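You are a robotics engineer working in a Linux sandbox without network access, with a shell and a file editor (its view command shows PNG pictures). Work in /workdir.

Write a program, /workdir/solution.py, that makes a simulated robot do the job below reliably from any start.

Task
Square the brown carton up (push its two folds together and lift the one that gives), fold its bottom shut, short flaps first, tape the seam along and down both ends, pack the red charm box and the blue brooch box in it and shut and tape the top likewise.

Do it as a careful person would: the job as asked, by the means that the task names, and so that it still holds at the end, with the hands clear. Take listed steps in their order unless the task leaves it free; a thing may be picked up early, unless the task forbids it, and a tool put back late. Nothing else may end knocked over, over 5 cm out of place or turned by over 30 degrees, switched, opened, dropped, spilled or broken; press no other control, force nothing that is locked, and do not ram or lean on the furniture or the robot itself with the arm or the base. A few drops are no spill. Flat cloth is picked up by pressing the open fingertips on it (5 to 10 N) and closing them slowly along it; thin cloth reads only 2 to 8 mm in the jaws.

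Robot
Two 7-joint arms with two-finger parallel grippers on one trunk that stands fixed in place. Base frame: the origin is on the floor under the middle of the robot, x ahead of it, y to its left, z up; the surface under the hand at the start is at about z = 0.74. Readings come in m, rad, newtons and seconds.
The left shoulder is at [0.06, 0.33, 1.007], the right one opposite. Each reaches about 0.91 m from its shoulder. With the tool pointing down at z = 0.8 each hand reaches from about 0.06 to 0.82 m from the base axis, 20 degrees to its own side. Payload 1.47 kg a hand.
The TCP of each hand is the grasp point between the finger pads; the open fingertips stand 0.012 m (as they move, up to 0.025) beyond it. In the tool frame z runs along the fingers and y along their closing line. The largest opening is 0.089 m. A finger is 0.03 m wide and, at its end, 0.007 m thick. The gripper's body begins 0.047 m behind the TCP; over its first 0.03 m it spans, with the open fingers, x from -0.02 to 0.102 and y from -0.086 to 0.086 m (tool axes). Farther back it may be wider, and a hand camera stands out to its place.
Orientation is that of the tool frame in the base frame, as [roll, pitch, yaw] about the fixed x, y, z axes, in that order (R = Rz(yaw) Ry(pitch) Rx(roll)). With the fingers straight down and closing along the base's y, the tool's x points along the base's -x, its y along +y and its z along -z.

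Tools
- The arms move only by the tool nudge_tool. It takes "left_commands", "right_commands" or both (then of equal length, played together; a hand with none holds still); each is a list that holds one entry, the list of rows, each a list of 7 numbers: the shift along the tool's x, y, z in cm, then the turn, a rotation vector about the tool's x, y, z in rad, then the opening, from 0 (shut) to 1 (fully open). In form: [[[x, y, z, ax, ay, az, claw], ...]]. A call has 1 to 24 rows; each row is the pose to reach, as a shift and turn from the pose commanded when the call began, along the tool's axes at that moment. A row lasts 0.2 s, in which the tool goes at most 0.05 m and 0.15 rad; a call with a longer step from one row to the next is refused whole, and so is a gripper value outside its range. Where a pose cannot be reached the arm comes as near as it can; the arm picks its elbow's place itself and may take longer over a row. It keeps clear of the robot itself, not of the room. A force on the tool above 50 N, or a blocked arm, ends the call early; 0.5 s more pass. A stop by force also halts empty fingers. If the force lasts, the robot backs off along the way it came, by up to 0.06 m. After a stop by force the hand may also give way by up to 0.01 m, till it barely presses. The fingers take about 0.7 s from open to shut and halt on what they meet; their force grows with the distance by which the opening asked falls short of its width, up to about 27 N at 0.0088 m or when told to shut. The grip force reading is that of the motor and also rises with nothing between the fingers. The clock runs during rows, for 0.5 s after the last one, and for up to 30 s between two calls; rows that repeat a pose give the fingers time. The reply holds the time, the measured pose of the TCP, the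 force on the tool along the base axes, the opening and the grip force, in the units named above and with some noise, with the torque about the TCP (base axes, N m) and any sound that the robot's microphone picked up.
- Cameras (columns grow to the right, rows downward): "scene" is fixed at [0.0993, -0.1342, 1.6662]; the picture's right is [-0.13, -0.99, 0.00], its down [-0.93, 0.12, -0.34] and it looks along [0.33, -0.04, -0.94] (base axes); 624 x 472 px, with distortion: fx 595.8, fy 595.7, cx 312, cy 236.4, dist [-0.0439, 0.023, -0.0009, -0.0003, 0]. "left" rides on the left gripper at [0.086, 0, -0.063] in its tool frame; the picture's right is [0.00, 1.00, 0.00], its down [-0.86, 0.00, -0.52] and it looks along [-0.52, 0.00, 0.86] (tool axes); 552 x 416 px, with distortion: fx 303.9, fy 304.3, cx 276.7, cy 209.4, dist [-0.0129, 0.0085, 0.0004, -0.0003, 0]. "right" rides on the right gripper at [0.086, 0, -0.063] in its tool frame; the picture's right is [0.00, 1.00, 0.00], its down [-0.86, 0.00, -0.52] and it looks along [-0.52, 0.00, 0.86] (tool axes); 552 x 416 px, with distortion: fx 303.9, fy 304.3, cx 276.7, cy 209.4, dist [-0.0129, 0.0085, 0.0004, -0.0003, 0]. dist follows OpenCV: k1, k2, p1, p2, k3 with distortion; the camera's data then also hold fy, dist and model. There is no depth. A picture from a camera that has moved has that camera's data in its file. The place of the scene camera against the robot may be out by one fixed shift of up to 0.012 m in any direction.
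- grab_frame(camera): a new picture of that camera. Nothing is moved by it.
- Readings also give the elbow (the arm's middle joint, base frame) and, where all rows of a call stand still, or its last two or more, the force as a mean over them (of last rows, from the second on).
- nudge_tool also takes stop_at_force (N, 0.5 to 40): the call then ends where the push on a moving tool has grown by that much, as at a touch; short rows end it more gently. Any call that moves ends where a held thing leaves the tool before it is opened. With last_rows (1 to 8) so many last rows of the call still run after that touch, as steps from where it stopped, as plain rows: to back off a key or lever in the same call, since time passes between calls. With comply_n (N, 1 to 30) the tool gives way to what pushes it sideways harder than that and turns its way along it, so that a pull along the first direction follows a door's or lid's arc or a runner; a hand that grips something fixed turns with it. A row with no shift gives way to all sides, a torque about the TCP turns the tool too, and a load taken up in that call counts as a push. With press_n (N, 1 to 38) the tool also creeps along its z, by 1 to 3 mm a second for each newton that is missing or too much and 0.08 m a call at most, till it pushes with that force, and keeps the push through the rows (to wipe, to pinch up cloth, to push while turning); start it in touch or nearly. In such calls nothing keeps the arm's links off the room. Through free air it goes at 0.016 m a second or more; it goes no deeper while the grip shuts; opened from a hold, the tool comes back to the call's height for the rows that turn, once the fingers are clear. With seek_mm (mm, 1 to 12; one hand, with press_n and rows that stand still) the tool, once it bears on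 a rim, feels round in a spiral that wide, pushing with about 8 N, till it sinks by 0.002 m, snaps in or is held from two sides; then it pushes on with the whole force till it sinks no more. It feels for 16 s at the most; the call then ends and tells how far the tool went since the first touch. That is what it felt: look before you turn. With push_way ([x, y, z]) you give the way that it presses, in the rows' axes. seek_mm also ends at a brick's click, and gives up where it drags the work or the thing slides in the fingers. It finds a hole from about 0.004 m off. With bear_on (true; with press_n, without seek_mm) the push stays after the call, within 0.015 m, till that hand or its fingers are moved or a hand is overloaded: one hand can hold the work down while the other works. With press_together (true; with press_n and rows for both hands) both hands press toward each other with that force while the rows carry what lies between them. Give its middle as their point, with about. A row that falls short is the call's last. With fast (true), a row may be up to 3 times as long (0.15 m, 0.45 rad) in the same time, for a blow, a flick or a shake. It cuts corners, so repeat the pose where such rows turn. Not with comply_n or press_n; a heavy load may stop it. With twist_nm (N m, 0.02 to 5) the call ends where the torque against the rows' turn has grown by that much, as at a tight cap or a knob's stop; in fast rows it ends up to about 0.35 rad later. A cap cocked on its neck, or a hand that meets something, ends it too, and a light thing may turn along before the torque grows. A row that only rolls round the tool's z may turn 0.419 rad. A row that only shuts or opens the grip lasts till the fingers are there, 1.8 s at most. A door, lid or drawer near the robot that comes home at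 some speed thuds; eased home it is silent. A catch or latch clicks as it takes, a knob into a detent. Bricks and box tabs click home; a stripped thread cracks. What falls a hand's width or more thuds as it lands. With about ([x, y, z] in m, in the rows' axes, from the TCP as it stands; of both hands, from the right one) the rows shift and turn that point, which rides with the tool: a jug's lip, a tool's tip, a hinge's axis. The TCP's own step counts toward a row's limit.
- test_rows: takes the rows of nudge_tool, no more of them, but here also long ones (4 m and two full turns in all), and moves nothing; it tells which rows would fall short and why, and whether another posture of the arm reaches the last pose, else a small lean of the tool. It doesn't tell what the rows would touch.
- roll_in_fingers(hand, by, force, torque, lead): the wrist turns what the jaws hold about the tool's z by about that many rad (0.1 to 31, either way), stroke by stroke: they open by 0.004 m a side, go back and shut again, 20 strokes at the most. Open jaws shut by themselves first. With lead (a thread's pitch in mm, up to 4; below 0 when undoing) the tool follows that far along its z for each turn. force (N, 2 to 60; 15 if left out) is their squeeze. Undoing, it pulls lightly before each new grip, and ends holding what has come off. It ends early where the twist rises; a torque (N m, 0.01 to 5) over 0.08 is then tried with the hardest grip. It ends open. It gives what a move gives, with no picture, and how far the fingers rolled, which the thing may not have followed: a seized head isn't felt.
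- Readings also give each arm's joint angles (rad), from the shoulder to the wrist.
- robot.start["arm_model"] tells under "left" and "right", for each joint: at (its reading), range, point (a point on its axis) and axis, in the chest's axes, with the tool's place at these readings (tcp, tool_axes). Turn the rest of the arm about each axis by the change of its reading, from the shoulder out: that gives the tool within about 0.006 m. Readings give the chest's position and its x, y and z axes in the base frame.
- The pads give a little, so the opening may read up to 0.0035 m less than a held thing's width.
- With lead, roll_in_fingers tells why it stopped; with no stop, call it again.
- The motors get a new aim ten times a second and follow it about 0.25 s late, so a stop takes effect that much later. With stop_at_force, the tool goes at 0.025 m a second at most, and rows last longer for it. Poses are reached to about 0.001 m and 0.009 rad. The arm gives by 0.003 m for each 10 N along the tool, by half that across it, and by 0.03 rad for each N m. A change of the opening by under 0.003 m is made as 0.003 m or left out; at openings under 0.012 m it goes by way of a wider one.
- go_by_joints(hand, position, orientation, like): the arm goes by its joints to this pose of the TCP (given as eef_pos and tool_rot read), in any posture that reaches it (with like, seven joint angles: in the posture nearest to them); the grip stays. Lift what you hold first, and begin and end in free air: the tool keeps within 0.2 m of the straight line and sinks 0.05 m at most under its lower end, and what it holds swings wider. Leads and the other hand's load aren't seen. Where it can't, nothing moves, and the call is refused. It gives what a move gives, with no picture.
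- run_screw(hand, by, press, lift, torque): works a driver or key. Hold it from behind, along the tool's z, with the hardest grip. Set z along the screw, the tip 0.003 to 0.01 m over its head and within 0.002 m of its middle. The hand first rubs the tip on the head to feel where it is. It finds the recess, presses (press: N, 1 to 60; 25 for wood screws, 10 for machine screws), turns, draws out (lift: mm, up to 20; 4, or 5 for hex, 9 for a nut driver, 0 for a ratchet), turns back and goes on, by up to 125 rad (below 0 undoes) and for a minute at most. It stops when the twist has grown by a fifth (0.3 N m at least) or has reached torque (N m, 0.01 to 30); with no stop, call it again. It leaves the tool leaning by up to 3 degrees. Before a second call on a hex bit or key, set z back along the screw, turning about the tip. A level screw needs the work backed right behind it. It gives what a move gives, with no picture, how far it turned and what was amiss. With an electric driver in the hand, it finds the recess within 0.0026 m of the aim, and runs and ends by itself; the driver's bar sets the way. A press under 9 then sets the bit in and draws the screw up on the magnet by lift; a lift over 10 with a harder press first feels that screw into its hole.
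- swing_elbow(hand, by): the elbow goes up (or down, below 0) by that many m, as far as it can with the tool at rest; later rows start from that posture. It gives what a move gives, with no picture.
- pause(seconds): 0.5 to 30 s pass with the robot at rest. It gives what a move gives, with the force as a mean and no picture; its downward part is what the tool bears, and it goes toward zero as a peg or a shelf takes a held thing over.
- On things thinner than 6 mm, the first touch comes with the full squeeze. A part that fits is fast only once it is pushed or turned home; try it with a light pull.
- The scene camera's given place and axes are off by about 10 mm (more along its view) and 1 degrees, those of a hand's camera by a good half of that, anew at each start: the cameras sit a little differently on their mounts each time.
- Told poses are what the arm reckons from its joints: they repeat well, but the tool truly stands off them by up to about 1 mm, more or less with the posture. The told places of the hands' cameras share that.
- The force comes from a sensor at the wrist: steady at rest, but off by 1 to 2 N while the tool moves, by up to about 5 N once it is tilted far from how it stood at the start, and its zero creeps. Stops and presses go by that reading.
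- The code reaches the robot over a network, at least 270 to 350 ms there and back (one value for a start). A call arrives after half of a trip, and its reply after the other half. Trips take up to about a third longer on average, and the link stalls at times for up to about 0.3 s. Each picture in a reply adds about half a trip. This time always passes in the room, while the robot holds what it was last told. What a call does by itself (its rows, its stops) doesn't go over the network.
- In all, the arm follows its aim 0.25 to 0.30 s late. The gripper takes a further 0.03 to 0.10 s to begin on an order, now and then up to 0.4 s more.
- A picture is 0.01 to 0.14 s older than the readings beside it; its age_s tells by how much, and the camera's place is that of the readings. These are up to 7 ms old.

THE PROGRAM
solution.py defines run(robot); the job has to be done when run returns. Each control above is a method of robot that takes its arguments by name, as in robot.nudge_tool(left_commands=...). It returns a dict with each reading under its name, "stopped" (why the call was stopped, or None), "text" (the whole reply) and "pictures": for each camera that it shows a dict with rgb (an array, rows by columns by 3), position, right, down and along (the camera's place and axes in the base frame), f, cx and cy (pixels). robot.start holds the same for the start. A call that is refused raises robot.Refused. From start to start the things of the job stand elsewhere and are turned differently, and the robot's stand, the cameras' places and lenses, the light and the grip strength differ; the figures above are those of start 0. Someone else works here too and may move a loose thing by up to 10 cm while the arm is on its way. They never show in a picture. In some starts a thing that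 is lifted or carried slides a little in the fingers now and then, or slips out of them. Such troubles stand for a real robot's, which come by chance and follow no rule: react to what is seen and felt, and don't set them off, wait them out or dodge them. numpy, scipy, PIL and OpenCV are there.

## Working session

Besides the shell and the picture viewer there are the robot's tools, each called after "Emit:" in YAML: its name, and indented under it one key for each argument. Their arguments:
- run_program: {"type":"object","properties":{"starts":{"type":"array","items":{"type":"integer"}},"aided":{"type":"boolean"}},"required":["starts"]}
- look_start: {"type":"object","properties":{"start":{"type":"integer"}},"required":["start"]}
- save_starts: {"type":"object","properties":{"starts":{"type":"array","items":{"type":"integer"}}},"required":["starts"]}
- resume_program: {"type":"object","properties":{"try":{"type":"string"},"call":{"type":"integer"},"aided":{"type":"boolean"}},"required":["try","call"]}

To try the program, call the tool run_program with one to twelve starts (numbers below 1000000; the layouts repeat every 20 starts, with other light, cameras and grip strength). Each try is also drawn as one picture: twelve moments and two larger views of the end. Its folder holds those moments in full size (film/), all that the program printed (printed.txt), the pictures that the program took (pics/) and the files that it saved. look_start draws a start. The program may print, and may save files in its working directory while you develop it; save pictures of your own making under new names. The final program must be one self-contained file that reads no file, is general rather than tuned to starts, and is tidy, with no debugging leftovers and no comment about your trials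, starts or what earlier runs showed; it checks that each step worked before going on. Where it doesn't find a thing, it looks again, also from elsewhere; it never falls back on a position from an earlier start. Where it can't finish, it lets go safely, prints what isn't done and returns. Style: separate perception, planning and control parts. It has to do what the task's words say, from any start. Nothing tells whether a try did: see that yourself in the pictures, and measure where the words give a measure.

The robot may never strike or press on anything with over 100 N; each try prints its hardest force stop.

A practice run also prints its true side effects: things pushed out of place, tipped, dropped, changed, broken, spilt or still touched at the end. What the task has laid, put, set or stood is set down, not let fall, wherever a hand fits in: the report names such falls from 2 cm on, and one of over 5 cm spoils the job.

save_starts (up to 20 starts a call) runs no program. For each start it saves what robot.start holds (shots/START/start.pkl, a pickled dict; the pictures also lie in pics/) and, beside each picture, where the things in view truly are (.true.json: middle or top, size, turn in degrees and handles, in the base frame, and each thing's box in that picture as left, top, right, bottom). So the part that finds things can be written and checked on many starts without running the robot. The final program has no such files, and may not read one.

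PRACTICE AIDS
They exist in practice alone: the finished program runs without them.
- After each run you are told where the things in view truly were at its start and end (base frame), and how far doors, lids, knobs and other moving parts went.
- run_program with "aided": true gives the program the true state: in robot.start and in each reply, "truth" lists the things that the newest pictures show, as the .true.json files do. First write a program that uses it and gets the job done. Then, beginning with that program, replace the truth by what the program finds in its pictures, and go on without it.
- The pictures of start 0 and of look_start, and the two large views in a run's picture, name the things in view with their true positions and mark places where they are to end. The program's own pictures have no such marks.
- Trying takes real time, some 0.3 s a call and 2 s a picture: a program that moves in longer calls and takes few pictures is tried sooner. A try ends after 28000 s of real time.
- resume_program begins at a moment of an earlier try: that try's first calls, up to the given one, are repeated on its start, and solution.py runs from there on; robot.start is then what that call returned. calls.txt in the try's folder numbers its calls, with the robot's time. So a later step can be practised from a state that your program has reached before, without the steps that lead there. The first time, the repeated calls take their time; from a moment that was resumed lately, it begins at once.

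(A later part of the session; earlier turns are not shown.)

```bash
cd /workdir && cat src/60_tactics.py
```

```text
# ======================================================================================
# Planning: who does what, and where the carton is to stand for it
# ======================================================================================

SHORT_FOLD = 135
SHORT_REST, LONG_REST = 70, 48
SQUARE_ENOUGH, SHORT_FOLDED, LONG_FOLDED, SHUT = 70, 55, 27, 80
EASY, HARD = 0.9, 2.5
STATIONS = 600
BOTH_WAYS, EITHER = (1, -1), ((1,), (-1,))
BERTH_WAYS = tuple(itertools.product(BOTH_WAYS, BOTH_WAYS))
PINCHES = tuple(itertools.product((45, 55), (-20, 0, 20)))
SHUT_HOLDS = tuple((camera, *way) for camera in BOTH_WAYS for way in ((0, 0), (-15, 0), (15, 25), (-15, -25)))
STEADY_HOLDS = tuple(itertools.product(BOTH_WAYS, (20, 45), (0, 70, 135)))


class Plan(NamedTuple):
    """skill gives the skill for the thing as it is seen last; tracks tells each hand's part in it."""
    skill: Callable
    tracks: dict
    goal: Thing = None

    @property
    def cost(self):
        return max(track.cost for track in self.tracks.values())

    def paths(self, thing):
        skill = self.skill(thing)
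        return {side: skill(*track.choice) for side, track in self.tracks.items()}


def worst(plans):
    return max(plan.cost for plan in plans) if plans and None not in plans else np.inf


def cheapest(plans):
    return min(filter(None, plans), key=lambda plan: plan.cost, default=None)


def gun_load(grasp):
    return np.c_[grasp.inverse().points(Gun.SPHERES[:, :3]), Gun.SPHERES[:, 3]]


def box_load(box):
    centres = np.linspace(-1, 1, 4)[:, None] * X * (box.half[0] - box.half[1] / 2)
    return np.c_[box_grasp(box).inverse().points(centres), np.full(4, norm(box.half[1:]))]


class Tactics:
    """Each method returns None where there is no way."""

    def __init__(self, planner, world):
        self.planner, self.world = planner, world

    def two_handed(self, carton, skill, variants, goal=None):
        work = carton.blocks() + (goal.blocks() if goal else [])
        tracks = self.planner.pair(skill(carton), list(variants), self.world.blocks("carton"), work)
        return tracks and Plan(skill, tracks, goal)

    def one_handed(self, thing, skill, choices, goal=None, sides=SIDES, **options):
        found = [Plan(skill, {side: track}, goal) for side in sides for track in self.planner.tracks(
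            side, skill(thing), list(choices), self.world.blocks(thing.name), thing.blocks(), **options)[:1]]
        return cheapest(found)

    def passes(self, course, margin=0.008):
        """Whether a thing keeps clear of everything on a course, or at least comes no nearer."""
        room = [self.world.room_around(thing) for thing in course]
        return min(room) > min(margin, room[0] - margin / 3)

    def slides(self, start, goal):
        level = glide(start, goal, 0).inverse()
        return [replace(start, pose=glide(start, goal, t).carry(level.carry(start.pose))) for t in np.linspace(0, 1, 7)]

    def drag(self, carton, goal):
        if not self.passes(self.slides(carton, goal)):
            return None
        spots = ((0.15, 0.0), (0.14, 0.095), (0.14, -0.095))
        plans = [self.two_handed(carton, lambda seen: partial(dragging, seen, goal),
                                 itertools.product([spot], (0, 20), (0, 90, -90)), goal) for spot in spots]
        return cheapest(plans)

    def square(self, carton):
        if self.world.room(carton.opened(OVERFOLD).skin(), "carton") < 0.008:
            return None
        return self.two_handed(carton, lambda seen: partial(squaring, seen), EITHER)

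    def tip(self, carton, axis, sense, goal):
        swing = wrap(bearing(goal.pose.R[:, axis]) - bearing(carton.pose.R[:, axis]))
        course = partial(quarter_turn, axis=axis, sense=sense, spot=goal.pose.p, swing=swing)
        if abs(swing) > 80 or not self.passes(course(carton)):
            return None
        return self.two_handed(carton, lambda seen: partial(tipping, course(seen), axis, sense), PINCHES, goal)

    def carry(self, carton, goal, lift):
        """By a long flap while they stand, else between both hands."""
        if carton.long_flaps.max() > LONG_FOLDED:
            return cheapest(self.tip(carton, axis, 0, goal) for axis in (0, 1))
        if not self.passes(self.slides(carton, goal)):
            return None
        return self.one_handed(carton, lambda seen: partial(carrying, seen, goal, lift),
                               list(itertools.product(BOTH_WAYS, BOTH_WAYS)), goal)

    def fold_short(self, carton, deepest=SHORT_FOLD):
        return self.two_handed(carton, lambda seen: partial(short_folding, seen, deepest), [()])

    def fold_long(self, carton):
        lead = np.diff(carton.long_flaps)[0] * carton.upper_end
        return cheapest(self.two_handed(carton, lambda seen, first=first: partial(long_folding, seen, first), [()])
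                        for first in BOTH_WAYS if first * lead > -20)

    def tape(self, carton, grasp=GUN_GRASP):
        """The gun's plan, and those of the hand that holds the carton ahead of the gun and behind it."""
        blocks, work = self.world.blocks("carton", Gun.name), carton.blocks()
        helps = ((shutting, ("hover", "near", "climb", "onto", "start"), SHUT_HOLDS),
                 (steadying, ("corner", "down", "cut", "leave"), STEADY_HOLDS))

        @cache
        def holds(skill, variants, direction):
            choices = [(direction, *variant) for variant in variants]
            return self.planner.tracks("left", partial(skill, carton), choices, blocks, work)[:40]

        best = None
        for gun in self.planner.tracks("right", partial(taping, carton, grasp), EITHER, blocks, work,
                                       gun_load(grasp), seeds=24)[:14]:
            if best and gun.cost > worst(best) - 0.15:
                break
            plans = [Plan(lambda seen: partial(taping, seen, grasp), {"right": gun})]
            for skill, stages, variants in helps:
                hold = next((t for t in holds(skill, variants, *gun.choice) if gun.gap_during(stages, t) > 0.006), None)
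                if hold is None:
                    break
                plans.append(Plan(partial(partial, skill), {"left": hold}))
            if len(plans) == 3 and worst(plans) < worst(best):
                best = plans
        return best

    def take_gun(self, gun):
        if gun.upper_side < 1:
            return None
        return self.one_handed(gun, lambda seen: partial(gun_taking, seen), [()], sides=["right"], seeds=60)

    def right_gun(self, gun, home):
        """Bring a fallen gun a step nearer to lying where it can be taken."""
        def lay(there):
            spot = there if gun.upper_side else there.rolled(90 * np.sign(gun.pose.R[2, 1]))
            goal = gun.placed(spot.pose.p, there.yaw)
            course = righting_course(gun, goal)
            course.append(course[-1].upsets()[-1] if gun.upper_side < 0 else there)
            rolls = np.array([state.pose.points(ROLL_CENTRE) for state in course[4:]])
            if self.world.table.inset(rolls).min() < 0.05 or not self.passes(course, 0.015):
                return None
            return self.one_handed(gun, lambda seen: partial(righting, righting_course(seen, goal)),
                                   list(itertools.product(BOTH_WAYS, (0, 20, 40))), course[-1], seeds=8)

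        shifts = sorted(itertools.product(np.linspace(-0.2, 0.08, 8), np.linspace(-0.08, 0.28, 10)), key=norm)
        goals = (home.moved(*shift, by) for shift in shifts for by in (0, 25, -25) if gun.upper_side >= 0)
        halts = (home.moved(*shift, by) for by in (0, 45, -45, 90, -90, 135, -135, 180) for shift in shifts[::2])
        halts = (halt for halt in halts if gun.upper_side < 1 or halt.distance(gun) > 0.1)
        return next(filter(None, map(lay, itertools.chain(filter(self.take_gun, goals), halts))), None)

    def put_back(self, thing, side, grasp, open_grip):
        return self.one_handed(thing, lambda seen: partial(putting_back, seen), [(grasp, open_grip)],
                               sides=[side], seeds=60)

    def take_box(self, box):
        return self.one_handed(box, lambda seen: partial(box_taking, seen), EITHER, seeds=8)

    def pack(self, carton, box, side, way):
        return self.one_handed(carton, lambda seen: partial(packing, seen, box, box_grasp(box)), [way],
                               sides=[side], seeds=8)

    def out_of_the_way(self, box, side):
        """The box at a place further from the middle of the table, where a hand can put it and take it again."""
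        def remoteness(there):
            return there.blocks()[0].distance(self.world.middle)

        def free(there):
            corners = there.blocks()[0].corners()
            rim = (corners[:, None] + corners).reshape(-1, 3) / 2
            return table.inset(corners).min() > 0.015 and self.world.room(rim, box.name) > 0.035

        table = self.world.table
        spots = table.pose.points(level_grid(np.arange(0.06, 0.45, 0.03), np.arange(0.05, table.width, 0.02), 0.0))
        yaws = bearing(table.pose.R[:, 0]) + vec(0, 180)
        places = [box.placed(spot, yaw) for spot in spots.reshape(-1, 3) for yaw in yaws]
        places = sorted((there for there in places if remoteness(there) > remoteness(box) + 0.03), key=remoteness)
        return next((there for there in filter(free, reversed(places))
                     if worst([self.put_back(there, side, box_grasp(box), 1.0), self.take_box(there)]) < EASY), None)

    def given(self, thing):
        return Tactics(self.planner, self.world.having(thing))

    def for_taping(self, carton):
        """All that shutting and taping the carton takes where it stands."""
        plans = self.tape(carton.folded(90, LONG_REST))
        return plans and [*plans, self.fold_long(carton), self.given(carton).take_gun(self.world.things[Gun.name])]

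    def for_packing(self, carton, ways):
        """All that packing the carton and folding its short flaps takes where it stands, the boxes' plans first."""
        boxes, fold = self.world.boxes, self.fold_short(carton)
        takes = [fold and self.given(carton).take_box(box) for box in boxes]
        if None in takes:
            return None
        packs = [[self.pack(carton, box, *take.tracks, way) for box, take in zip(boxes, takes)] for way in ways]
        return [*min(packs, key=worst), *takes, fold]

    def stations(self, carton, yaws, overhang=-0.008, margin=0.02):
        """The carton at some of the places and turns where it stands on the table, clear of everything."""
        table, level, (body,) = self.world.table, level_frame(carton, 0.0), carton.blocks()
        skin, corners = level.inverse().points(carton.skin()[::2]), self.world.corners("carton")
        spots = level_grid(np.arange(0.08, 0.3, 0.015), np.arange(0.2, table.width - 0.2, 0.015), 0.0)
        spots, found = table.pose.points(spots).reshape(-1, 1, 3), []
        for yaw in yaws:
            points, around = spots + skin @ turn(UP, yaw).T, level.points((corners - spots) @ turn(UP, yaw))
            room = np.minimum(self.world.room(points, "carton"), body.distance(around).min(1))
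            footing = table.inset(points[:, skin[:, 2] < TABLE + 0.012]).min(1)
            found += [(spot[0], yaw) for spot in spots[(room > margin) & (footing > -overhang)]]
        return [carton.placed(*found[index]) for index in self.planner.random.permutation(len(found))[:STATIONS]]

    def best_move(self, carton, stations, need, move, enough=8):
        """The plan that brings the carton to a station where what it needs next is easiest done.

        need gives the plans for that at a station. Stations are tried in turn, then round the best one.
        """
        rated = {}

        def rate(index):
            cost = worst(need(stations[index]))
            plan = cost < np.inf and move(stations[index])
            effort = max(plan.cost, 0.6) + carton.distance(stations[index]) if plan else np.inf
            rated[index] = cost + 0.5 * effort, plan

        def ranked():
            return sorted((index for index in rated if rated[index][1]), key=lambda index: rated[index][0])

        def with_errors(index):
            errors = ((0.006, 0.005, 2.5), (-0.006, 0.005, -2.5), (0.0, -0.007, 0.0))
            return rated[index][0] + np.mean([min(3.0, worst(need(stations[index].moved(*e)))) for e in errors])

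        for index in range(len(stations)):
            rate(index)
            if len(ranked()) >= enough:
                break
        if not ranked():
            return None
        best, untried = stations[ranked()[0]], set(range(len(stations))) - set(rated)
        for index in sorted(untried, key=lambda i: best.distance(stations[i]))[:2 * enough]:
            rate(index)
        return rated[min(ranked()[:4], key=with_errors)][1]

    def drag_to_square(self, carton):
        """A slide to where the flat carton can be squared up, or else to where such a slide can begin."""
        def onward(there):
            drags = (self.drag(there, goal) for goal in sorted(goals, key=there.distance)[:8])
            return [next(filter(None, drags), None)]

        yaws = [yaw for yaw in np.r_[-130:-49:5, 50:131:5] if abs(wrap(yaw - carton.yaw)) < 125]
        goals, slide = self.stations(carton, yaws, 0.06, 0.012), partial(self.drag, carton)
        plan = self.best_move(carton, goals, lambda there: [self.square(there)], slide, 16)
        goals = [] if plan else list(filter(self.square, goals))
        if goals:
            halts = self.stations(carton, carton.yaw + np.arange(-60, 61, 10), 0.13)
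            return self.best_move(carton, halts, onward, slide)
        return plan

    def carry_for(self, carton, need, lift):
        stations = self.stations(carton, carton.yaw + np.arange(-120, 121, 8))
        return self.best_move(carton, stations, need, lambda there: self.carry(carton, there, lift))

    def tips(self, carton, end):
        """The quarter turns that bring an end nearer to being up: axis, sense and the carton after it."""
        turns = [(axis, sense, carton.tipped(carton.pose.R[:, axis], 90 * sense).settled())
                 for axis in (0, 1) for sense in BOTH_WAYS if abs(carton.pose.R[2, axis]) < 0.5]
        return [turned for turned in turns if turned[2].upper_end * end > carton.upper_end * end]

    def tip_toward(self, carton, end, need):
        """A quarter turn toward having an end up, or else a swing on the table that makes one possible."""
        def onward(there):
            if there.upper_end == end:
                return need(there)
            return [cheapest(self.tip(there, *turned) for turned in self.tips(there, end))]

        def swings(axis):
            return np.arange(-30, 31, 10) - wrap(bearing(carton.pose.R[:, axis]) + 90, 180)

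        def search(axis, sense, tipped):
            if abs(swings(axis).mean()) > 62 or not self.planner.pair(
                    partial(tipping, [carton] * 2, axis, sense), list(PINCHES), self.world.blocks("carton")):
                return None
            return self.best_move(carton, self.stations(tipped, tipped.yaw + swings(axis)), onward,
                                  partial(self.tip, carton, axis, sense), 5)

        return (cheapest(search(*turned) for turned in self.tips(carton, end))
                or cheapest(search(axis, 0, carton) for axis in {turned[0] for turned in self.tips(carton, end)}))
```

```bash
cd /workdir && cat src/35_finding.py src/40_watching.py
```

```text
# ======================================================================================
# Perception: finding things
# ======================================================================================

CELL = 0.004


class Sighting(NamedTuple):
    """support is the share of the thing's outline that the pictures bear out."""
    thing: Thing
    support: float


def find_table(views):
    """The grey top, from its near edge and its sides."""
    xs, ys = np.arange(0.0, 1.3, 0.005), np.arange(-1.0, 0.8, 0.005)
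    grid = level_grid(xs, ys, TABLE)
    bright = [view.sample(view.shade[..., 1], view.project(grid)) for view in views]
    greys = [colour_at([view], "grey", grid) for view in views]
    total = 0
    for shade, (grey, seen) in zip(bright, greys):
        usual = shade[(grey > 0.5) & (grid[..., 0] > 0.25) & (grid[..., 0] < 0.7)]
        if len(usual):
            total = total + grey * (shade > np.median(usual) - 0.55)
    top = np.float32(total / np.maximum(sum(seen for _, seen in greys), 1))

    def step(profile):
        return np.convolve(profile, np.r_[np.ones(4), 0, -np.ones(4)] / 4, "same")

    best = None
    for yaw in np.arange(-20, 20.1, 0.5):
        turned = grid @ turn(UP, yaw).T
        image = View.sample(top, (turned[..., 1::-1] - (ys[0], xs[0])) / 0.005)
        across, along = step(image[(xs > 0.3) & (xs < 0.7)].mean(0)), step(image[:, (ys > -0.45) & (ys < 0.15)].mean(1))
        near = np.argmax(along * (xs > 0.16) * (xs < 0.55))
        right, left = np.argmax(across * (ys < -0.25)), np.argmin(across * (ys > 0))
        sharpness = along[near] + across[right] - across[left]
        if best is None or sharpness > best[0]:
            pose = Pose(turn(UP, yaw) @ vec(xs[near], ys[right], 0), turn(UP, yaw))
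            best = sharpness, Table(pose, ys[left] - ys[right])
    return best[1] if best[0] > 0.9 else None


def find_leaflet(views, table):
    """Blocks round the leaflet that stands at the back, from the features on its face."""
    i, j, a, b = matched_rays(views)
    p, R = np.array([view.pose.p for view in views]), np.array([view.pose.R for view in views])
    a, b, base = np.einsum("nij,nj->ni", R[i], a), np.einsum("nij,nj->ni", R[j], b), p[j] - p[i]
    normal = np.cross(a, b)
    points = p[i] + a * ((np.cross(base, b) * normal).sum(1) / (normal ** 2).sum(1))[:, None]
    sure = (norm(normal) > 0.2) & (np.abs((base * unit(normal)).sum(1)) < 0.002)
    points = points[sure & (points[:, 2] > TABLE + 0.02) & (points[:, 2] < TABLE + 0.3) & (table.inset(points) > 0)]
    if len(points) < 30:
        return None
    terms = np.c_[np.ones(len(points)), points[:, 1], points[:, 2] - TABLE]
    picks = np.random.default_rng(0).integers(len(points), size=(200, 3))
    planes = (np.linalg.pinv(terms[picks]) @ points[picks, :1])[..., 0]
    face = np.abs(planes @ terms.T - points[:, 0]) < 0.005
    face = face[face.sum(1).argmax()]
    foot, drift, slant = np.linalg.lstsq(terms[face], points[face, 0], rcond=None)[0]
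    axes = frame(UP, vec(1, -drift, 0))
    sideways = np.percentile((points[face] - vec(foot, 0, 0)) @ axes[:, 1], (0.5, 99.5))
    half = max(LEAFLET_SIZE[1] / 2, LEAFLET_SIZE[1] - 0.02 - np.ptp(sideways) / 2)
    stand = Pose(vec(foot, 0, TABLE) + axes[:, 1] * sideways.mean(), axes)
    lean = np.degrees(np.arctan(slant * axes[0, 0]))
    front = Pose(stand.p, axes @ turn(vec(0, 1, 0), lean))
    return [Block.between((0, -half, 0), (0.06, half, LEAFLET_SIZE[2] / cos(lean)), front),
            Block.between((0.1, -half, 0), (LEAFLET_SIZE[0], half, LEAFLET_SIZE[2] * 0.75), stand)]


def likely_places(views, thing, centre, reach, yaws, table, count):
    """The thing at the few places and turns where its colours fit best."""
    marks = thing.marks()
    pad = int(max(norm(mark.points).max() for mark in marks) / CELL) + 2
    cells = 2 * int(reach / CELL / 2)
    xs, ys = (c + CELL * np.arange(-cells - pad, cells + pad + 1) for c in centre[:2])
    scores = np.zeros((len(yaws), cells + 1, cells + 1), np.float32)
    for mark in marks:
        grid = level_grid(xs, ys, mark.z)
        image = np.float32(colour_at(views, mark.colour, grid)[0] * (table.inset(grid) > -0.03))
        image = cv2.GaussianBlur(image, (0, 0), 0.8) * (mark.weight / len(mark.points))
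        for score, yaw in zip(scores, yaws):
            for i, j in np.round(mark.points @ turn(UP, yaw)[:2, :2].T / CELL).astype(int) + pad:
                score += image[i:i + 2 * cells + 1:2, j:j + 2 * cells + 1:2]
    places = []
    for _ in range(count):
        k, i, j = np.unravel_index(scores.argmax(), scores.shape)
        if scores[k, i, j] > 0.2:
            places.append(thing.placed(vec(xs[pad + 2 * i], ys[pad + 2 * j]), yaws[k]))
        scores[np.abs(wrap(yaws - yaws[k])) < 9, max(i - 1, 0):i + 2, max(j - 1, 0):j + 2] = 0
    return places


def outline(view, solids):
    """Points along the solids' outline in a view: two vertex numbers, share, outward normal, colour."""
    vertices = np.concatenate([solid.vertices for solid in solids])
    pixels, depths = np.float32(view.project(vertices)), (vertices - view.pose.p) @ view.pose.R[:, 2]
    covered = {solid.colour: np.zeros(view.clear.shape, np.uint8) for solid in solids}
    rows, first = [], 0
    for solid in solids:
        own = slice(first, first + len(solid.vertices))
        ring, first = first + cv2.convexHull(pixels[own], returnPoints=False)[:, 0], own.stop
        if depths[own].min() < 0.02:
            continue
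        cv2.fillConvexPoly(covered[solid.colour], np.int32(pixels[ring] * 16), 1, cv2.LINE_8, 4)
        for a, b in zip(ring, np.roll(ring, -1)):
            dx, dy = pixels[b] - pixels[a]
            count = int(np.hypot(dx, dy) / 6 + 0.6) * bool(solid.colour)
            rows += [(a, b, (k + 0.5) / count, dy, -dx, list(covered).index(solid.colour)) for k in range(count)]
    rows = np.array(rows).reshape(-1, 6)
    a, b, share, normals = rows[:, 0].astype(int), rows[:, 1].astype(int), rows[:, 2:3], unit(rows[:, 3:5])
    colours = np.array(list(covered))[rows[:, 5].astype(int)]
    at = view.project(vertices[a] * (1 - share) + vertices[b] * share)
    keep = np.minimum(view.sample(view.clear, at + 5 * normals), view.sample(view.clear, at - 5 * normals)) > 0.99
    for colour, mask in covered.items():
        outside = view.sample(mask, at + 2.2 * normals) + view.sample(mask, at + 5 * normals) == 0
        keep &= outside | (colours != colour) & bool(colour)
    return a[keep], b[keep], share[keep], normals[keep], colours[keep]


def nearest_edges(view, at, normals, colours, window):
    """How many pixels outward the colour really ends, and how clearly."""
    offsets = np.arange(-window - 4, window + 4.1, 0.5)
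    pixels = at[:, None] + normals[:, None] * offsets[:, None]
    tangents = normals[:, None, ::-1] * (1, -1)
    rgb = 1 + sum(view.sample(view.soft, pixels + k * tangents) for k in (-1.5, 0, 1.5)) / 3
    like = np.zeros(pixels.shape[:2])
    for colour in set(colours):
        like[colours == colour] = view.sample(view.likeness(colour), pixels[colours == colour])
    change, usual = rgb[:, 10:-6] - rgb[:, 6:-10], rgb[:, 8:-8]
    lighter = (change * unit(usual)).sum(-1)
    strength = np.hypot(norm(change - lighter[..., None] * unit(usual)), 0.2 * lighter) / norm(usual)
    inside = np.maximum.reduce([like[:, k:k - 16] for k in (0, 2, 4)])
    outside = np.maximum(like[:, 13:-3], like[:, 15:-1])
    visible = view.sample(view.clear, pixels[:, 8:-8] + 3 * normals[:, None])
    clarity = strength * inside * visible * (1 - 0.85 * outside)
    peak = (clarity / (1 + (offsets[8:-8] / (1.5 * window)) ** 2)).argmax(1)
    near = strength * (np.abs(np.arange(strength.shape[1]) - peak[:, None]) <= 3)
    near = np.maximum(near - 0.6 * near.max(1, keepdims=True), 0) + 1e-12
    return near @ offsets[8:-8] / near.sum(1), np.clip(clarity[np.arange(len(peak)), peak] / 0.03, 0, 1)


def fit_outline(views, solids_for, doubts, windows=(12, 8, 5, 3, 3)):
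    """The changes, of about the size of doubts, with which a model's outline lies on the pictures' edges."""
    x, support = np.zeros(len(doubts)), 0.0
    for window in windows:
        solids = solids_for(x * doubts)
        shapes = np.array([np.concatenate([solid.vertices for solid in solids_for((x + nudge) * doubts)])
                           for nudge in np.r_[np.zeros((1, len(x))), 0.01 * np.eye(len(x))]])
        found = []
        for view in views:
            a, b, share, normals, colours = outline(view, solids)
            if len(a) > 3:
                at = view.project(shapes[:, a] * (1 - share) + shapes[:, b] * share)
                slopes = ((at[1:] - at[0]) * normals).sum(-1).T / 0.01
                found.append((slopes, *nearest_edges(view, at[0], normals, colours, window)))
        if sum(len(f[0]) for f in found) < 20:
            return x * doubts, 0.0
        slopes, gaps, clarity = map(np.concatenate, zip(*found))
        step = np.zeros(len(x))
        for scale in (window, window / 2, window / 3, window / 3):
            weight = 0.2 * clarity / (1 + ((gaps - slopes @ step) / scale) ** 2) ** 2
            step = np.linalg.solve(slopes.T * weight @ slopes + np.eye(len(x)), slopes.T @ (weight * gaps) - x)
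        x = x + step
        support = float(np.mean((clarity > 0.4) & (np.abs(gaps - slopes @ step) < 2)))
    return x * doubts, support


def refine(views, thing):
    change, support = fit_outline(views, lambda x: thing.varied(x).solids(), thing.doubts())
    return Sighting(thing.varied(change), support)


def bare_share(views, thing):
    """The share of a thing's silhouette in which the pictures show the bare table."""
    bare = []
    for view in views:
        covered = np.zeros(view.clear.shape, np.uint8)
        for solid in sorted(thing.solids(), key=lambda solid: not solid.colour):
            cv2.fillConvexPoly(covered, cv2.convexHull(np.int32(view.project(solid.vertices))), int(bool(solid.colour)))
        bare.append(view.likeness("grey")[cv2.erode(covered, np.ones((5, 5))) * view.clear > 0])
    return np.concatenate(bare).sum() / (1 + sum(map(len, bare)))


def refine_held(views, thing, pinch):
    """A thing in the jaws may have slid along the pads, which lie across its y, and turned about the pinch.

    The fit's other changes only take up the camera's errors.
    """
    def slid(x):
        R = from_rotvec(x[3:])
        return replace(thing, pose=thing.pose.carry(Pose(pinch - R @ pinch + x[:3], R)))

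    doubts, windows = vec(0.01, 0.0007, 0.004, 0.008, 0.1, 0.008), (40, 24, 12, 8, 5, 5)
    fits = [fit_outline(views, lambda x: slid(x).solids(), doubts, windows[first:]) for first in (3, 1, 0)]
    change, support = next(fit for fit in fits if fit[1] > max(support for _, support in fits) - 0.05)
    return Sighting(slid(change * (1, 0, 1, 0, 1, 0)), support)


def find(views, thing, table, reach=None, turns=180):
    """The best sighting of a thing within reach of where it is thought to be, or else on the whole table."""
    centre = thing.pose.p if reach else table.pose.points(vec(TABLE_DEPTH / 2, table.width / 2, 0))
    yaws = thing.yaw + np.arange(-turns, turns + 1, 5.0)
    guesses = likely_places(views, thing, centre, reach or table.width / 2 + 0.05, yaws, table, 3)
    return max((refine(views, guess) for guess in guesses + [thing] * bool(reach)),
               key=lambda sighting: sighting.support, default=Sighting(thing, 0.0))


def right_way_round(views, flat):
    """A flat carton's outline fits two ways; the slots of its upper layer tell which is true."""
    def slot_darkness(carton):
        level = Pose(at_height(carton.pose.p, TABLE + 0.01), turn(UP, carton.yaw))
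        spots = level.points(level_grid(np.arange(-0.044, -0.017, 0.001), np.r_[-115:-55:5, 60:120:5] / 1000, 0.0))
        depth = 0.0
        for view in views:
            pixels = view.project(spots)
            seen = view.sample(view.clear, pixels).min(0) > 0.99
            if seen.sum() > 5:
                profile = view.sample(view.shade[..., 1], pixels)[:, seen].mean(1)
                depth += np.median(profile) - profile.min()
        return depth

    return refine(views, max((flat, flat.moved(0, 0, 180)), key=slot_darkness))


def tape_shown(views, carton, end=0):
    """For stretches of the seam, or of the end at 1 or -1, whether tape shows there; None where no view tells.

    Tape differs in tint from the card beside it.
    """
    up = carton.upper_end * UP
    if end:
        normal, middles = end * X, [end * X * (HALF_LENGTH + BOARD) + up * height for height in (0.038, 0.024, 0.009)]
    else:
        normal, middles = up, [X * along + up * (LONG_HINGE + BOARD) for along in np.linspace(-0.094, 0.094, 10)]
    across = vec(-0.055, -0.047, -0.014, -0.008, 0.008, 0.014, 0.047, 0.055)[:, None, None] * Y
    verdicts = []
    for middle in middles:
        patch = carton.pose.points(middle + across + np.linspace(-0.004, 0.004, 5)[:, None] * np.cross(Y, normal))
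        contrasts = []
        for view in views:
            pixels = view.project(patch)
            facing = unit(view.pose.p - carton.pose.points(middle)) @ carton.pose.R @ normal
            if facing > 0.35 and view.sample(view.clear, pixels).min() > 0.99:
                tints = view.sample(view.tint, pixels).mean(1)
                contrasts.append(norm(tints[2:6] - tints[[0, 1, 6, 7]].mean(0)).min())
        verdicts.append(bool(max(contrasts) > 0.055) if contrasts else None)
    return verdicts


def shows_inside(views, carton, box):
    """Whether a good part of a box's lid shows on the carton's floor."""
    length, width, height = BOX_SIZES[box.colour]
    spots = level_grid(np.arange(-HALF_LENGTH, HALF_LENGTH, CELL), np.arange(-HALF_WIDTH, HALF_WIDTH, CELL), height)
    spots = at_height(carton.pose.p, carton.floor_height) + spots @ turn(UP, carton.yaw).T
    return max(colour_at([view], box.colour, spots)[0].sum() for view in views) * CELL ** 2 > 0.15 * length * width


# ======================================================================================
# Perception: keeping track
# ======================================================================================


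def enough_support(thing):
    upright_gun = isinstance(thing, Gun) and thing.upper_side > 0
    return 0.6 if isinstance(thing, Carton) else 0.55 if upright_gun else 0.4


def believed(sighting):
    return sighting.support >= enough_support(sighting.thing)


class Eyes:
    """Takes pictures and corrects them by what is known of each camera."""

    def __init__(self, hands):
        self.hands, self.mounts, self.greys = hands, {}, {}

    def calibrate(self, views):
        self.mounts = calibrate(views)
        for camera, mount in self.mounts.items():
            self.greys[camera] = table_tint([view.correct(mount, (0, 0)) for view in views if view.camera == camera])
        for view in views:
            self.corrected(view)

    def corrected(self, view):
        return view.correct(self.mounts[view.camera], self.greys[view.camera])

    def look(self, *cameras):
        return [self.corrected(self.hands.picture(camera)) for camera in cameras or ("scene", *SIDES)]


def first_world(views):
    """The table and all that is on it, from pictures alone."""
    table = find_table(views)
    leaflet = table and find_leaflet(views, table)
    if not table:
        raise Setback("the table was not found")
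    world = World(table, leaflet or [Block.between((0.34, 0, 0), (TABLE_DEPTH, table.width, TABLE + 0.28), table.pose)])
    for thing in (Carton.flat(), Box.lying("red"), Box.lying("blue"), Gun.lying()):
        sighting = find(views, thing, table)
        if not believed(sighting):
            raise Setback(f"the {thing.name} was not found")
        world.things[thing.name] = sighting.thing
    world.things["carton"] = right_way_round(views, world.things["carton"]).thing
    return world


def unhidden(views, world, thing):
    """The views, blind where other things may hide a small thing or be taken for it."""
    others = [block for name, known in world.things.items() if name != thing.name for block in known.blocks()]
    return views if thing.name == "carton" else [view.without(others) for view in views]


def follow_up(views, world, guesses, anywhere=False):
    """The best sighting of a thing that is in one of some states: where it is expected, near there, or anywhere."""
    def merit(sighting):
        """A box's pale base looks like the table, so that does not count against it."""
        return sighting.support - (0 if isinstance(sighting.thing, Box) else 4 * bare_share(views, sighting.thing))

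    def best_of(sightings):
        return max(sightings, key=lambda sighting: merit(sighting) + 0.04 * (sighting is sightings[0]))

    def doubtful(sighting):
        return sighting.support < enough_support(sighting.thing) + 0.15

    views = unhidden(views, world, guesses[0])
    best = best_of([refine(views, guess) for guess in guesses])
    if doubtful(best):
        best = best_of([find(views, guess, world.table, 0.13, 60) for guess in guesses])
    if anywhere:
        best = best_of([best] + [find(views, guess, world.table) for guess in guesses + guesses[0].upsets()])
    return best


def has_moved(views, world, thing):
    """Whether a thing is not where it is expected, or else fits clearly better elsewhere."""
    here, best = refine(unhidden(views, world, thing), thing), follow_up(views, world, [thing])
    likelier = best if best.support > here.support + 0.15 else here
    return here.support < 0.2 or likelier.thing.distance(thing) > 0.018
```

```bash
cd /workdir && cat src/78_worker.py src/75_mover.py
```

```text
def adjusted(poses, planned, actual):
    """Poses with the same offset, in the tool's own axes, as an actual pose has from a planned one."""
    offset = planned.inverse().carry(actual)
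    return [pose.carry(offset).gripping(pose.grip) for pose in poses]


class Worker:
    """Plays the skills' paths, given by side and stage, and feels whether they take hold."""

    def __init__(self, hands):
        self.hands = hands

    def play(self, paths, *stages, step=0.02, guard=None, patience=3):
        """With a guard the hands go slowly, and it is a setback if they meet that much more force."""
        poses = {side: sum((path[stage] for stage in stages), []) for side, path in paths.items()}
        stop = self.hands.follow(poses, step, patience, **({"stop_at_force": guard} if guard else {}))
        if stop:
            raise Setback(stop)

    def approach(self, paths, *stages):
        self.play(paths, *stages, guard=12)

    def forces(self, paths):
        self.hands.rest()
        return {side: self.hands.force(side) for side in paths}

    def press(self, paths, stage, ways, force, give, later=(), step=0.008):
        """Play a stage that ends in touch, set the push, and pass on to later stages how far that took the hands."""
        unloaded = self.forces(paths)
        self.play(paths, stage, step=step)
        if self.hands.bear(ways, force, unloaded, give) < 0.5 * force:
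            raise Setback("the hand did not meet the carton")
        for side, path in paths.items():
            path.update({name: adjusted(path[name], path[stage][-1], self.hands.aim[side]) for name in later})

    def drag(self, paths):
        for side, path in paths.items():
            self.press({side: path}, "touch", {side: -UP}, 7.0, 0.0004, ["slide"], step=0.004)
        self.play(paths, "slide", step=0.012)
        self.play(paths, "leave")

    def square(self, paths):
        self.approach(paths, "down")
        unloaded = self.forces(paths)
        self.play(paths, "pop", step=0.005)
        if max(norm(self.hands.force(side) - unloaded[side]) for side in paths) > 21:
            self.play(paths, "down", "near", "hover", step=0.01)
            raise Setback("the fold did not give")
        self.play(paths, "rise", step=0.01)
        self.play(paths, "pin", step=0.005)
        if max(self.hands.force(side)[2] - unloaded[side][2] for side in paths) < 9:
            raise Setback("the hand did not pin the carton")
        self.play(paths, "overfold")
        self.play(paths, "back", step=0.015)
        self.play(paths, "leave", step=0.015)

    def tip(self, paths):
        ways = {side: unit(path["pinch"][0].p - path["near"][0].p) for side, path in paths.items()}
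        self.press(paths, "pinch", ways, 9.0, 0.0006, ["turn", "down"], step=0.01)
        self.play(paths, "turn", step=0.025)
        self.play(paths, "down", "release", step=0.008)
        self.play(paths, "leave", step=0.03)

    def carry(self, paths):
        (side, path), = paths.items()
        self.hands.grip(side, 0.0)
        if not self.hands.holds(side):
            raise Setback("the grip did not take hold")
        self.play(paths, "carry", step=0.015, patience=0)
        self.play(paths, "down", step=0.008)
        self.hands.grip(side, path["release"][0].grip)
        self.play(paths, "leave")

    def fold_short(self, paths):
        """Flaps that come to rest on what is packed are folded far enough."""
        self.play({side: {"fold": path["fold"][:-2]} for side, path in paths.items()}, "fold", guard=20)
        self.hands.follow({side: path["fold"][-2:] for side, path in paths.items()}, stop_at_force=7)
        self.play(paths, "back", "leave")

    def fold_long(self, paths):
        self.play(paths, "hold", guard=25)
        self.play(paths, "first", guard=35)
        self.play(paths, "cross")
        self.play(paths, "second", guard=35)
        self.play(paths, "back", "leave")

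    def grasp(self, paths, width):
        (side, path), = paths.items()
        self.hands.grip(side, path["lift"][0].grip)
        if not self.hands.holds(side) or abs(self.hands.opening(side) - width + 0.001) > 0.0045:
            self.hands.grip(side, path["near"][0].grip)
            self.play(paths, "hover")
            raise Setback("the grip did not take hold")

    def set_down(self, paths):
        """Lower what is held till it stands, and let go; if it meets something early, take it up again."""
        (side, path), = paths.items()
        self.play(paths, "hover")
        if not self.hands.move(side, *path["near"], step=0.01, stop_at_force=4.0):
            self.hands.move(side, path["down"][0].shifted(-UP * 0.01), step=0.002, stop_at_force=3.0)
        if not self.hands.holds(side):
            raise Setback("the hand lost what it held")
        if self.hands.aim[side].p[2] > path["down"][0].p[2] + 0.022:
            raise Setback("something is in the way of what is set down")
        self.hands.load[side] = NO_LOAD
        self.hands.grip(side, path["release"][0].grip)
        self.play(paths, "leave", step=0.015)

    def set_down_here(self, side, open_grip):
        """Lower what is held straight down, and let go only if something bears it."""
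        stop = self.hands.shift(side, UP * (TABLE - self.hands.aim[side].p[2]), step=0.005, stop_at_force=3.0)
        if stop and not self.hands.fell_short(side):
            self.hands.load[side] = NO_LOAD
            self.hands.grip(side, open_grip)
            self.hands.shift(side, UP * HOVER, step=0.015)

    @contextmanager
    def holding(self, paths):
        """Keep the left hand pressed on the lid meanwhile."""
        self.play(paths, "hover")
        self.press(paths, "press", {"left": -UP}, 12.0, 0.0005)
        yield
        self.play(paths, "hover")

    def withdraw(self, carton):
        """Let go of the carton, and raise the hands from wherever they are till they are clear of it."""
        block, = carton.blocks()
        height, paths = block.corners()[:, 2].max() + 0.06, {}
        for side in SIDES:
            loaded = len(self.hands.load[side])
            if self.hands.holds(side) and not loaded:
                self.hands.shift(side, -UP * 0.025, step=0.002, stop_at_force=3.0)
                self.hands.grip(side, 0.5)
            aim = self.hands.aim[side]
            lowest = aim.points(self.hands.spheres(side)[:, :3])[:, 2].min()
            if lowest < height:
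                outside = block.distance(aim.p) > -0.005 and not loaded
                back = aim.shifted(UP * 0.005 + unit(at_height(aim.p - block.centre, 0)) * 0.02 * outside)
                paths[side] = [back, back.shifted(UP * (height - lowest))]
        for side in [*paths] * 2:
            self.hands.move(side, paths[side].pop(0), step=0.01, stop_at_force=15.0)


class Mover:
    """Brings the arms through free air to where their work begins."""

    def __init__(self, hands, planner):
        self.hands, self.planner = hands, planner
        self.blocks = lambda: UNSEEN_ROOM
        self.middle = vec(0.5, -0.1, TABLE)
        self.cares = {side: () for side in SIDES}
        self.standing_by = {}

    def routes(self, goals, order):
        hulls, routes = {side: self.hands.hull(side) for side in SIDES}, {}
        for side in order:
            (q, grip), load = goals[side], self.hands.load[side]
            hand = np.r_[hand_spheres(min(grip, self.hands.pose(side).grip)), load]
            routes[side] = self.planner.route(side, self.hands.joints(side), q, hand, self.blocks(),
                                              hulls[other(side)], self.cares[side])
            if routes[side] is None:
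                return None
            hulls[side] = self.hands.arms[side].hull(q, np.r_[hand_spheres(grip), load])
        return routes

    def reach(self, goals):
        """Go to postures and openings, given by side; tells whether there was a way."""
        routes = next(filter(None, (self.routes(goals, order) for order in itertools.permutations(goals))), {})
        for side, route in routes.items():
            grip = goals[side][1]
            self.hands.grip(side, min(grip, self.hands.aim[side].grip))
            for q in route:
                stop = self.hands.hop(side, q, LOADED_STRIDE if len(self.hands.load[side]) else STRIDE)
                if stop:
                    raise Setback(f"the {side} arm did not get through: {stop}")
            self.hands.grip(side, grip)
        return bool(routes)

    def point_camera(self, side, eye, target, rolls=range(-180, 180, 30)):
        """Bring a hand's camera to a viewpoint; tells whether there was a way."""
        load, needs = self.hands.load[side], self.cares[side][:1]
        grip = self.hands.aim[side].grip if len(load) else 1.0
        poses = [camera_pose(eye, target, roll, grip) for roll in rolls]
        choices = [(pose,) for pose in poses if all(need(pose.p, pose.R) > 0 for need in needs)]
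        tracks = choices and self.planner.tracks(side, lambda pose: {"hover": [pose]}, choices, self.blocks(),
                                                 load=load, near=self.hands.joints(side), seeds=8)
        return any(self.reach({side: (track.q[0], grip)}) for track in tracks[:4])

    def stands_by(self, side):
        return side in self.standing_by and norm(self.hands.joints(side) - self.standing_by[side]) < 0.05

    def retire(self, side, further=0.0):
        """Bring an arm out of the way, to where its camera overlooks the table."""
        out = self.hands.arms[side].mirror
        for y, z in ((0.42, 1.22), (0.46, 1.3), (0.36, 1.36)):
            if self.point_camera(side, vec(0.36, self.middle[1] + out * (y + further), z), self.middle + UP * 0.08):
                self.standing_by[side] = self.hands.joints(side)
                return

    def stand_by(self, *sides):
        """Each arm gets two tries, for the other may be in its way at first."""
        for side in 2 * (sides or SIDES):
            if not self.stands_by(side):
                self.retire(side)
        if not all(map(self.stands_by, sides or SIDES)):
            raise Setback("an arm found no way out")

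    def give_way(self, side, track):
        """An arm that stands by goes further off if the other's work comes near it."""
        for further in (0.1, 0.2):
            if self.stands_by(side) and sphere_gap(track.centres, track.radii, *self.hands.hull(side)).min() < 0.04:
                self.retire(side, further)

    def begin(self, plan, thing):
        """Bring the hands of a plan to their first poses."""
        paths = plan.paths(thing)
        for side, track in plan.tracks.items():
            if other(side) not in paths:
                self.give_way(other(side), track)
        goals = {side: (track.q[0], paths[side]["hover"][0].grip) for side, track in plan.tracks.items()}
        if not self.reach(goals):
            raise Setback("there is no way to where the work begins")
```

```bash
cd /workdir && cat dev/mk.py dev/sc.py && sed -n 1,200p dev/harness.py && ls runs/086_start103/pics | tail -100 | tr '\n' ' ' && grep -n "left the tool" runs/086_start103/calls.txt; wc -l runs/086_start103/calls.txt
```

```text
# usage: mk.py [from=run:k] [end=k] [verb=a,b] [exp=file] [retry=1]
import sys,glob,base64,zlib,pickletools
a=dict(x.split('=') for x in sys.argv[1:]); st=''
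src=''.join(open(f).read() for f in sorted(glob.glob('/workdir/src/[1-8]*.py')))+open('/workdir/dev/harness.py').read()
if 'from' in a:
    g={'__name__':'__main__'}; exec(src,g); st=[]
    for f in a['from'].split(','):
        r,k=f.split(':'); d=sorted(glob.glob('/workdir/runs/%s*'%r))[0]; b=open(glob.glob(d+'/**/state_%02d.pkl'%int(k),recursive=True)[0],'rb').read(); st.append(base64.b64encode(zlib.compress(b)).decode())
        print('resume',d.split('/')[-1],'call',g['loads_'](b)['n'])
src+='STATE_=%r\nEND_=%s\nVERB_=%r\nRETRY_=%s\n'%(st,a.get('end',99),a['verb'].split(',') if 'verb' in a else [],a.get('retry',0))
if 'exp' in a: src+=open(a['exp']).read()
open('/workdir/solution.py','w').write(src); compile(src,'s','exec')
# sc.py run n1 n2 ... : cropped scene pics side by side
import sys,cv2,numpy as np
r=sys.argv[1]; a=[]
for n in sys.argv[2:]:
    im=cv2.imread('/workdir/runs/%s/pics/%s.png'%(r,n if '_' in n else '%03d_scene'%int(n))); im=cv2.resize(im,(400,302),interpolation=cv2.INTER_AREA); cv2.putText(im,n,(4,16),0,.55,(0,255,255),1); a.append(im)
a+=[a[0]*0]*(-len(a)%4); cv2.imwrite('/workdir/view/a.png',np.vstack([np.hstack(a[i:i+4]) for i in range(0,len(a),4)]))


# ---------------- dev harness ----------------
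import pickle,base64,io,time,traceback,zlib
np.set_printoptions(precision=3,suppress=True,linewidth=200)
G_=globals()
class Pk_(pickle.Pickler):
    def persistent_id(s,o):
        n=getattr(o,'__name__',None)
        return n if isinstance(n,str) and callable(o) and G_.get(n) is o and getattr(o,'__module__','')==G_['Pose'].__module__ else None
class Un_(pickle.Unpickler):
    def persistent_load(s,n): return Held_ if n=='Held' else G_.get(n)
class Held_(tuple):
    def __new__(c,*a): return Held(*a[:2],a[2] if len(a)>2 else 0.55 if a[0].name=="tape gun" else 1.0)
def dumps_(o): b=io.BytesIO(); Pk_(b).dump(o); return b.getvalue()
def loads_(b): return Un_(io.BytesIO(b)).load()
class Proxy_:
    def __init__(s,r,n,extra): s.r=r; s.n=n; s.start={**extra,**r.start}; s.Refused=r.Refused; s.T={}; s.last=s.start; s.live={}
    def __getattr__(s,k):
        def f(**a):
            s.n+=1
            try: rep=getattr(s.r,k)(**a)
            except s.Refused as e:
                print('   #%d REFUSED'%s.n,k,str(e)[:80],*([a['hand'],vec(*s.last[a['hand']+'_joint angles']),vec(*a['like']),'other',vec(*s.last[other(a['hand'])+'_joint angles'])] if k=='go_by_joints' else [])); raise
            s.last={**s.last,**rep}
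            t=rep.get('truth') or []; s.live={x['name']:x for x in (t['things'] if isinstance(t,dict) else t)}; s.T.update(s.live)
            h=[l for l in rep['text'].split('\n') if l.startswith('heard')]
            open('q.txt','a').write('%d %s %s\n'%(s.n,k,' '.join(str(x) for d in SIDES for x in [*s.last[d+'_joint angles'],*s.last[d+'_wrist_force'],s.last[d+'_opening']])))
            odd=[l for l in rep['text'].split('\n') if l and not l.startswith(('left_','right_','clock','chest','heard','stopped','truth')) and k!='grab_frame']
            if odd: open('odd.txt','a').write('%d %s\n'%(s.n,' | '.join(odd)[:400]))
            if rep['stopped'] or (h and set(h[0][6:].replace(',','').split())-{'rip'}): print('   #%d %s'%(s.n,k),(rep['stopped'] or '')[:70],*h)
            return rep
        return f
def angles_(T):
    g=lambda n:'%.0f'%T['brown carton '+n]['now'] if 'brown carton '+n in T else '?'
    fl=[','.join(g('%s %s flap'%(w,e)) for w in ('left','right','front','back')).replace('-0','0') for e in ('bottom','top')]
    c=T.get('brown carton',{'centre':[0,0]})['centre']
    return 'sk%s %s @%.0f,%.0f'%(g('left wall'),' '.join(e+f for e,f in zip('BT',fl) if set(f)-set('01,?')),c[0]*1000,c[1]*1000)
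def err_(th,T):
    n={'carton':'brown carton','red box':'red charm box','blue box':'blue brooch box','tape gun':'red tape gun'}[th.name]
    if n not in T: return '?'
    c=vec(*T[n]['centre'])
    if th.name=='carton':
        w=th.panels()[[6,9]].mean(1); p=w[norm(w-c).argmin()]; dy=wrap(th.yaw-T[n]['yaw'],90)
    elif th.name=='tape gun': p=th.pose.points(vec(-0.1415,0.0505,0)); dy=wrap(th.yaw-T[n]['yaw'])
    else: p=th.pose.p; dy=wrap(th.yaw-T[n]['yaw']+90,180)
    return '%.0f,%.0f,%.0f/%.1f'%(*(p-c)*1000,dy)
def desc_(c): return '%.0f,%.0f,%.0f sk%.0f %s'%(*c.pose.p[:2]*1000,c.yaw,c.skew,','.join('%.0f'%a for a in c.flaps[c.upper_end]) if c.upper_end else '')
def save_(job,k):
    if not job.world: return
    s=dict(k=k,clock=job.hands.reading['clock'],n=job.hands.robot.n,job={a:getattr(job,a) for a in vars(job) if a not in('hands','planner','eyes','mover','worker','views','approach','troubles')},
           hands={a:getattr(job.hands,a) for a in('aim','load')},eyes={a:getattr(job.eyes,a) for a in('mounts','greys')},
           mover={a:getattr(job.mover,a) for a in('standing_by',)},random=job.planner.random,
           extra={a:job.hands.robot.start[a] for a in('arm_model','chest position','chest axes')})
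    open('state_%02d.pkl'%k,'wb').write(dumps_(s))
def spy_(job,R):
    view0=job.hands.view; log=[]
    def view(camera,pic):
        hulls=[job.hands.arms[s].hull(job.hands.joints(s),hand_spheres(job.hands.pose(s).grip)) for s in SIDES]
        d={**pic,'rgb':cv2.imencode('.png',np.asarray(pic['rgb'],np.uint8))[1]}
        rec=dict(n=R.n,camera=camera,pic=d,spheres=np.concatenate([np.c_[c,r] for c,r in hulls]),T=dict(R.live),world=job.world,held=job.held,tools={s:job.hands.pose(s) for s in SIDES},mounts=job.eyes.mounts,greys=job.eyes.greys)
        open('v%04d.pkl'%R.n,'wb').write(dumps_(rec)); return view0(camera,pic)
    job.hands.view=view
    def wrapg(name,fmt):
        f=G_[name]
        def g(*a,**k):
            r=f(*a,**k); m=fmt(r,*a,**k)
            if m: print('   #%d'%R.n,m)
            return r
        G_[name]=g
    def seen(r,*a,**k):
        if __import__('sys')._getframe(2).f_code.co_name=='close_in': return 'last %s s%.2f d%.0f'%(r.thing.name,r.support,r.thing.distance(a[2][0])*1000)
        if r.thing.name=='carton': return 'see %s s%.2f err %s | %s'%(desc_(r.thing),r.support,err_(r.thing,R.T),angles_(R.T) if R.T else '')
        if r.support<enough_support(r.thing)+0.1 or r.thing.distance(a[2][0])>0.006: return 'see %s s%.2f err %s up %s at %s %.0f'%(r.thing.name,r.support,err_(r.thing,R.T),r.thing.pose.R[2].round(1),r.thing.pose.p[:2],r.thing.yaw)
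    wrapg('follow_up',seen)
    wrapg('tape_shown',lambda r,v,c,e=0:'tape %d %s'%(e,''.join({True:'y',False:'N',None:'?'}[x] for x in r)))
    wrapg('refine_held',lambda r,v,th,pinch:'held %s s%.2f d %s %s err %s'%(th.name,r.support,(th.pose.inverse().carry(r.thing.pose).p*1000).round(0),np.degrees(to_rotvec(th.pose.R.T@r.thing.pose.R)).round(1),err_(r.thing,R.T)))
    ap=job.approach
    def approach(name,planning):
        t0=time.time(); plan,paths=ap(name,planning); th=job.world.things[name]
        print('   #%d at %s cost %.2f %s err %s %s'%(R.n,name,plan.cost,{s[0]:t.choice for s,t in plan.tracks.items() if len(str(t.choice))<50},err_(th,R.T),'-> '+desc_(plan.goal) if isinstance(plan.goal,Carton) else '')); return plan,paths
    job.approach=approach
    be=job.hands.bear
    def bear(ways,force,unloaded,give):
        n=R.n; p={s:job.hands.aim[s].p for s in ways}; r=be(ways,force,unloaded,give); s=list(ways)[0]
        print('     #%d bear %s %.1f/%.1f in %d by %.0f o%.1f %s'%(R.n,s[0],r,force,R.n-n,(job.hands.aim[s].p-p[s])@ways[s]*1000,job.hands.opening(s)*1000,'rip%d'%job.hands.heard.count('rip') if s in job.held else '')); return r
    job.hands.bear=bear
    if VERB_:
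        pl=job.worker.play
        def play(paths,*st,**k):
            if len(st)>1 and any(x+'*' in VERB_ for x in st):
                for x in st: play(paths,x,**k)
                return
            if st[0]+'*' in VERB_:
                for i in range(len(next(iter(paths.values()))[st[0]])): play({s:{st[0]+'.':[p[st[0]][i]]} for s,p in paths.items()},st[0]+'.',**k)
                return
            try: return pl(paths,*st,**k)
            finally:
                H=job.hands
                if st[-1] in VERB_ or st[-1][-1]==".": print('     #%d %s'%(R.n,st[-1]),*('%s F%s e%s o%.1f'%(s[0],H.force(s).round(1),((H.pose(s).p-H.aim[s].p)*1000).round(0),H.opening(s)*1000) for s in paths),angles_(R.T) if R.T else '')
        job.worker.play=play
def run(robot):
    import builtins
    def print_(*a):
        with open('log.txt','a') as f: builtins.print(*a,file=f)
        if str(a[0])[:4] in('Coul','Not ','FAIL','end '): builtins.print(' '.join(map(str,a))[:600 if a[0][:4]=='FAIL' else 130])
    G_['print']=print_
    S=min((loads_(zlib.decompress(base64.b64decode(s))) for s in STATE_),key=lambda S:abs(S.get('clock',0)-robot.start['clock'])) if STATE_ else None
    R=Proxy_(robot,S['n'] if S else 0,S['extra'] if S else {}); job=Job(R); k0=0
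    if S:
        k0=S['k']; vars(job).update(S['job']); vars(job.hands).update(S['hands']); vars(job.eyes).update(S['eyes']); vars(job.mover).update(S['mover']); job.planner.random=S['random']; job.adopt(job.world)
        for d,h in job.held.items(): job.mover.cares[d]=carrying_cares(h.grasp,job.world.table)
        if S['job'].get('gun_home'): job.homes['tape gun']=S['job']['gun_home']
    spy_(job,R); t0=time.time()
    if 'PRE_' in G_: PRE_(job,R)
    if 'EXP_' in G_: return EXP_(job,R)
    for k,(name,step) in enumerate(job.steps()):
        if k<k0: continue
        if k: save_(job,k)
        if k>=END_: break
        print('[%d] %s #%d t=%.0f real %.0f cpu %.0f'%(k,name,R.n,job.hands.reading['clock'],time.time()-t0,time.process_time()))
        try:
            if hasattr(job,'attempt') and RETRY_:
                if not job.attempt(name,step): job.give_up(); break
            else: step()
        except Exception as e:
            print('FAIL #%d'%R.n,repr(e) if isinstance(e,Setback) else traceback.format_exc()[-900:]); break
    else: save_(job,17)
    print('end #%d t=%.0f real %.0f'%(R.n,job.hands.reading['clock'],time.time()-t0))
604_left.json 604_left.png 607_left.json 607_left.png 612_right.json 612_right.png 614_right.json 614_right.png 621_right.json 621_right.png 625_right.json 625_right.png 628_scene.json 628_scene.png 629_left.json 629_left.png 630_right.json 630_right.png 631_scene.json 631_scene.png 632_left.json 632_left.png 633_right.json 633_right.png 636_scene.json 636_scene.png 637_right.json 637_right.png 640_scene.json 640_scene.png 641_left.json 641_left.png 642_right.json 642_right.png 649_left.json 649_left.png 652_left.json 652_left.png 655_left.json 655_left.png 658_left.json 658_left.png 664_right.json 664_right.png 666_right.json 666_right.png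 670_right.json 670_right.png 674_right.json 674_right.png 678_scene.json 678_scene.png 679_left.json 679_left.png 680_right.json 680_right.png 681_scene.json 681_scene.png 682_left.json 682_left.png 683_right.json 683_right.png 686_scene.json 686_scene.png 687_right.json 687_right.png 690_scene.json 690_scene.png 691_left.json 691_left.png 692_right.json 692_right.png 694_left.json 694_left.png 700_left.json 700_left.png 704_left.json 704_left.png 708_left.json 708_left.png 714_right.json 714_right.png 720_right.json 720_right.png 723_right.json 723_right.png 726_right.json 726_right.png 730_scene.json 730_scene.png 731_left.json 731_left.png 732_right.json 732_right.png 733_scene.json 733_scene.png 734_left.json 734_left.png 735_right.json 735_right.png 696 runs/086_start103/calls.txt
```

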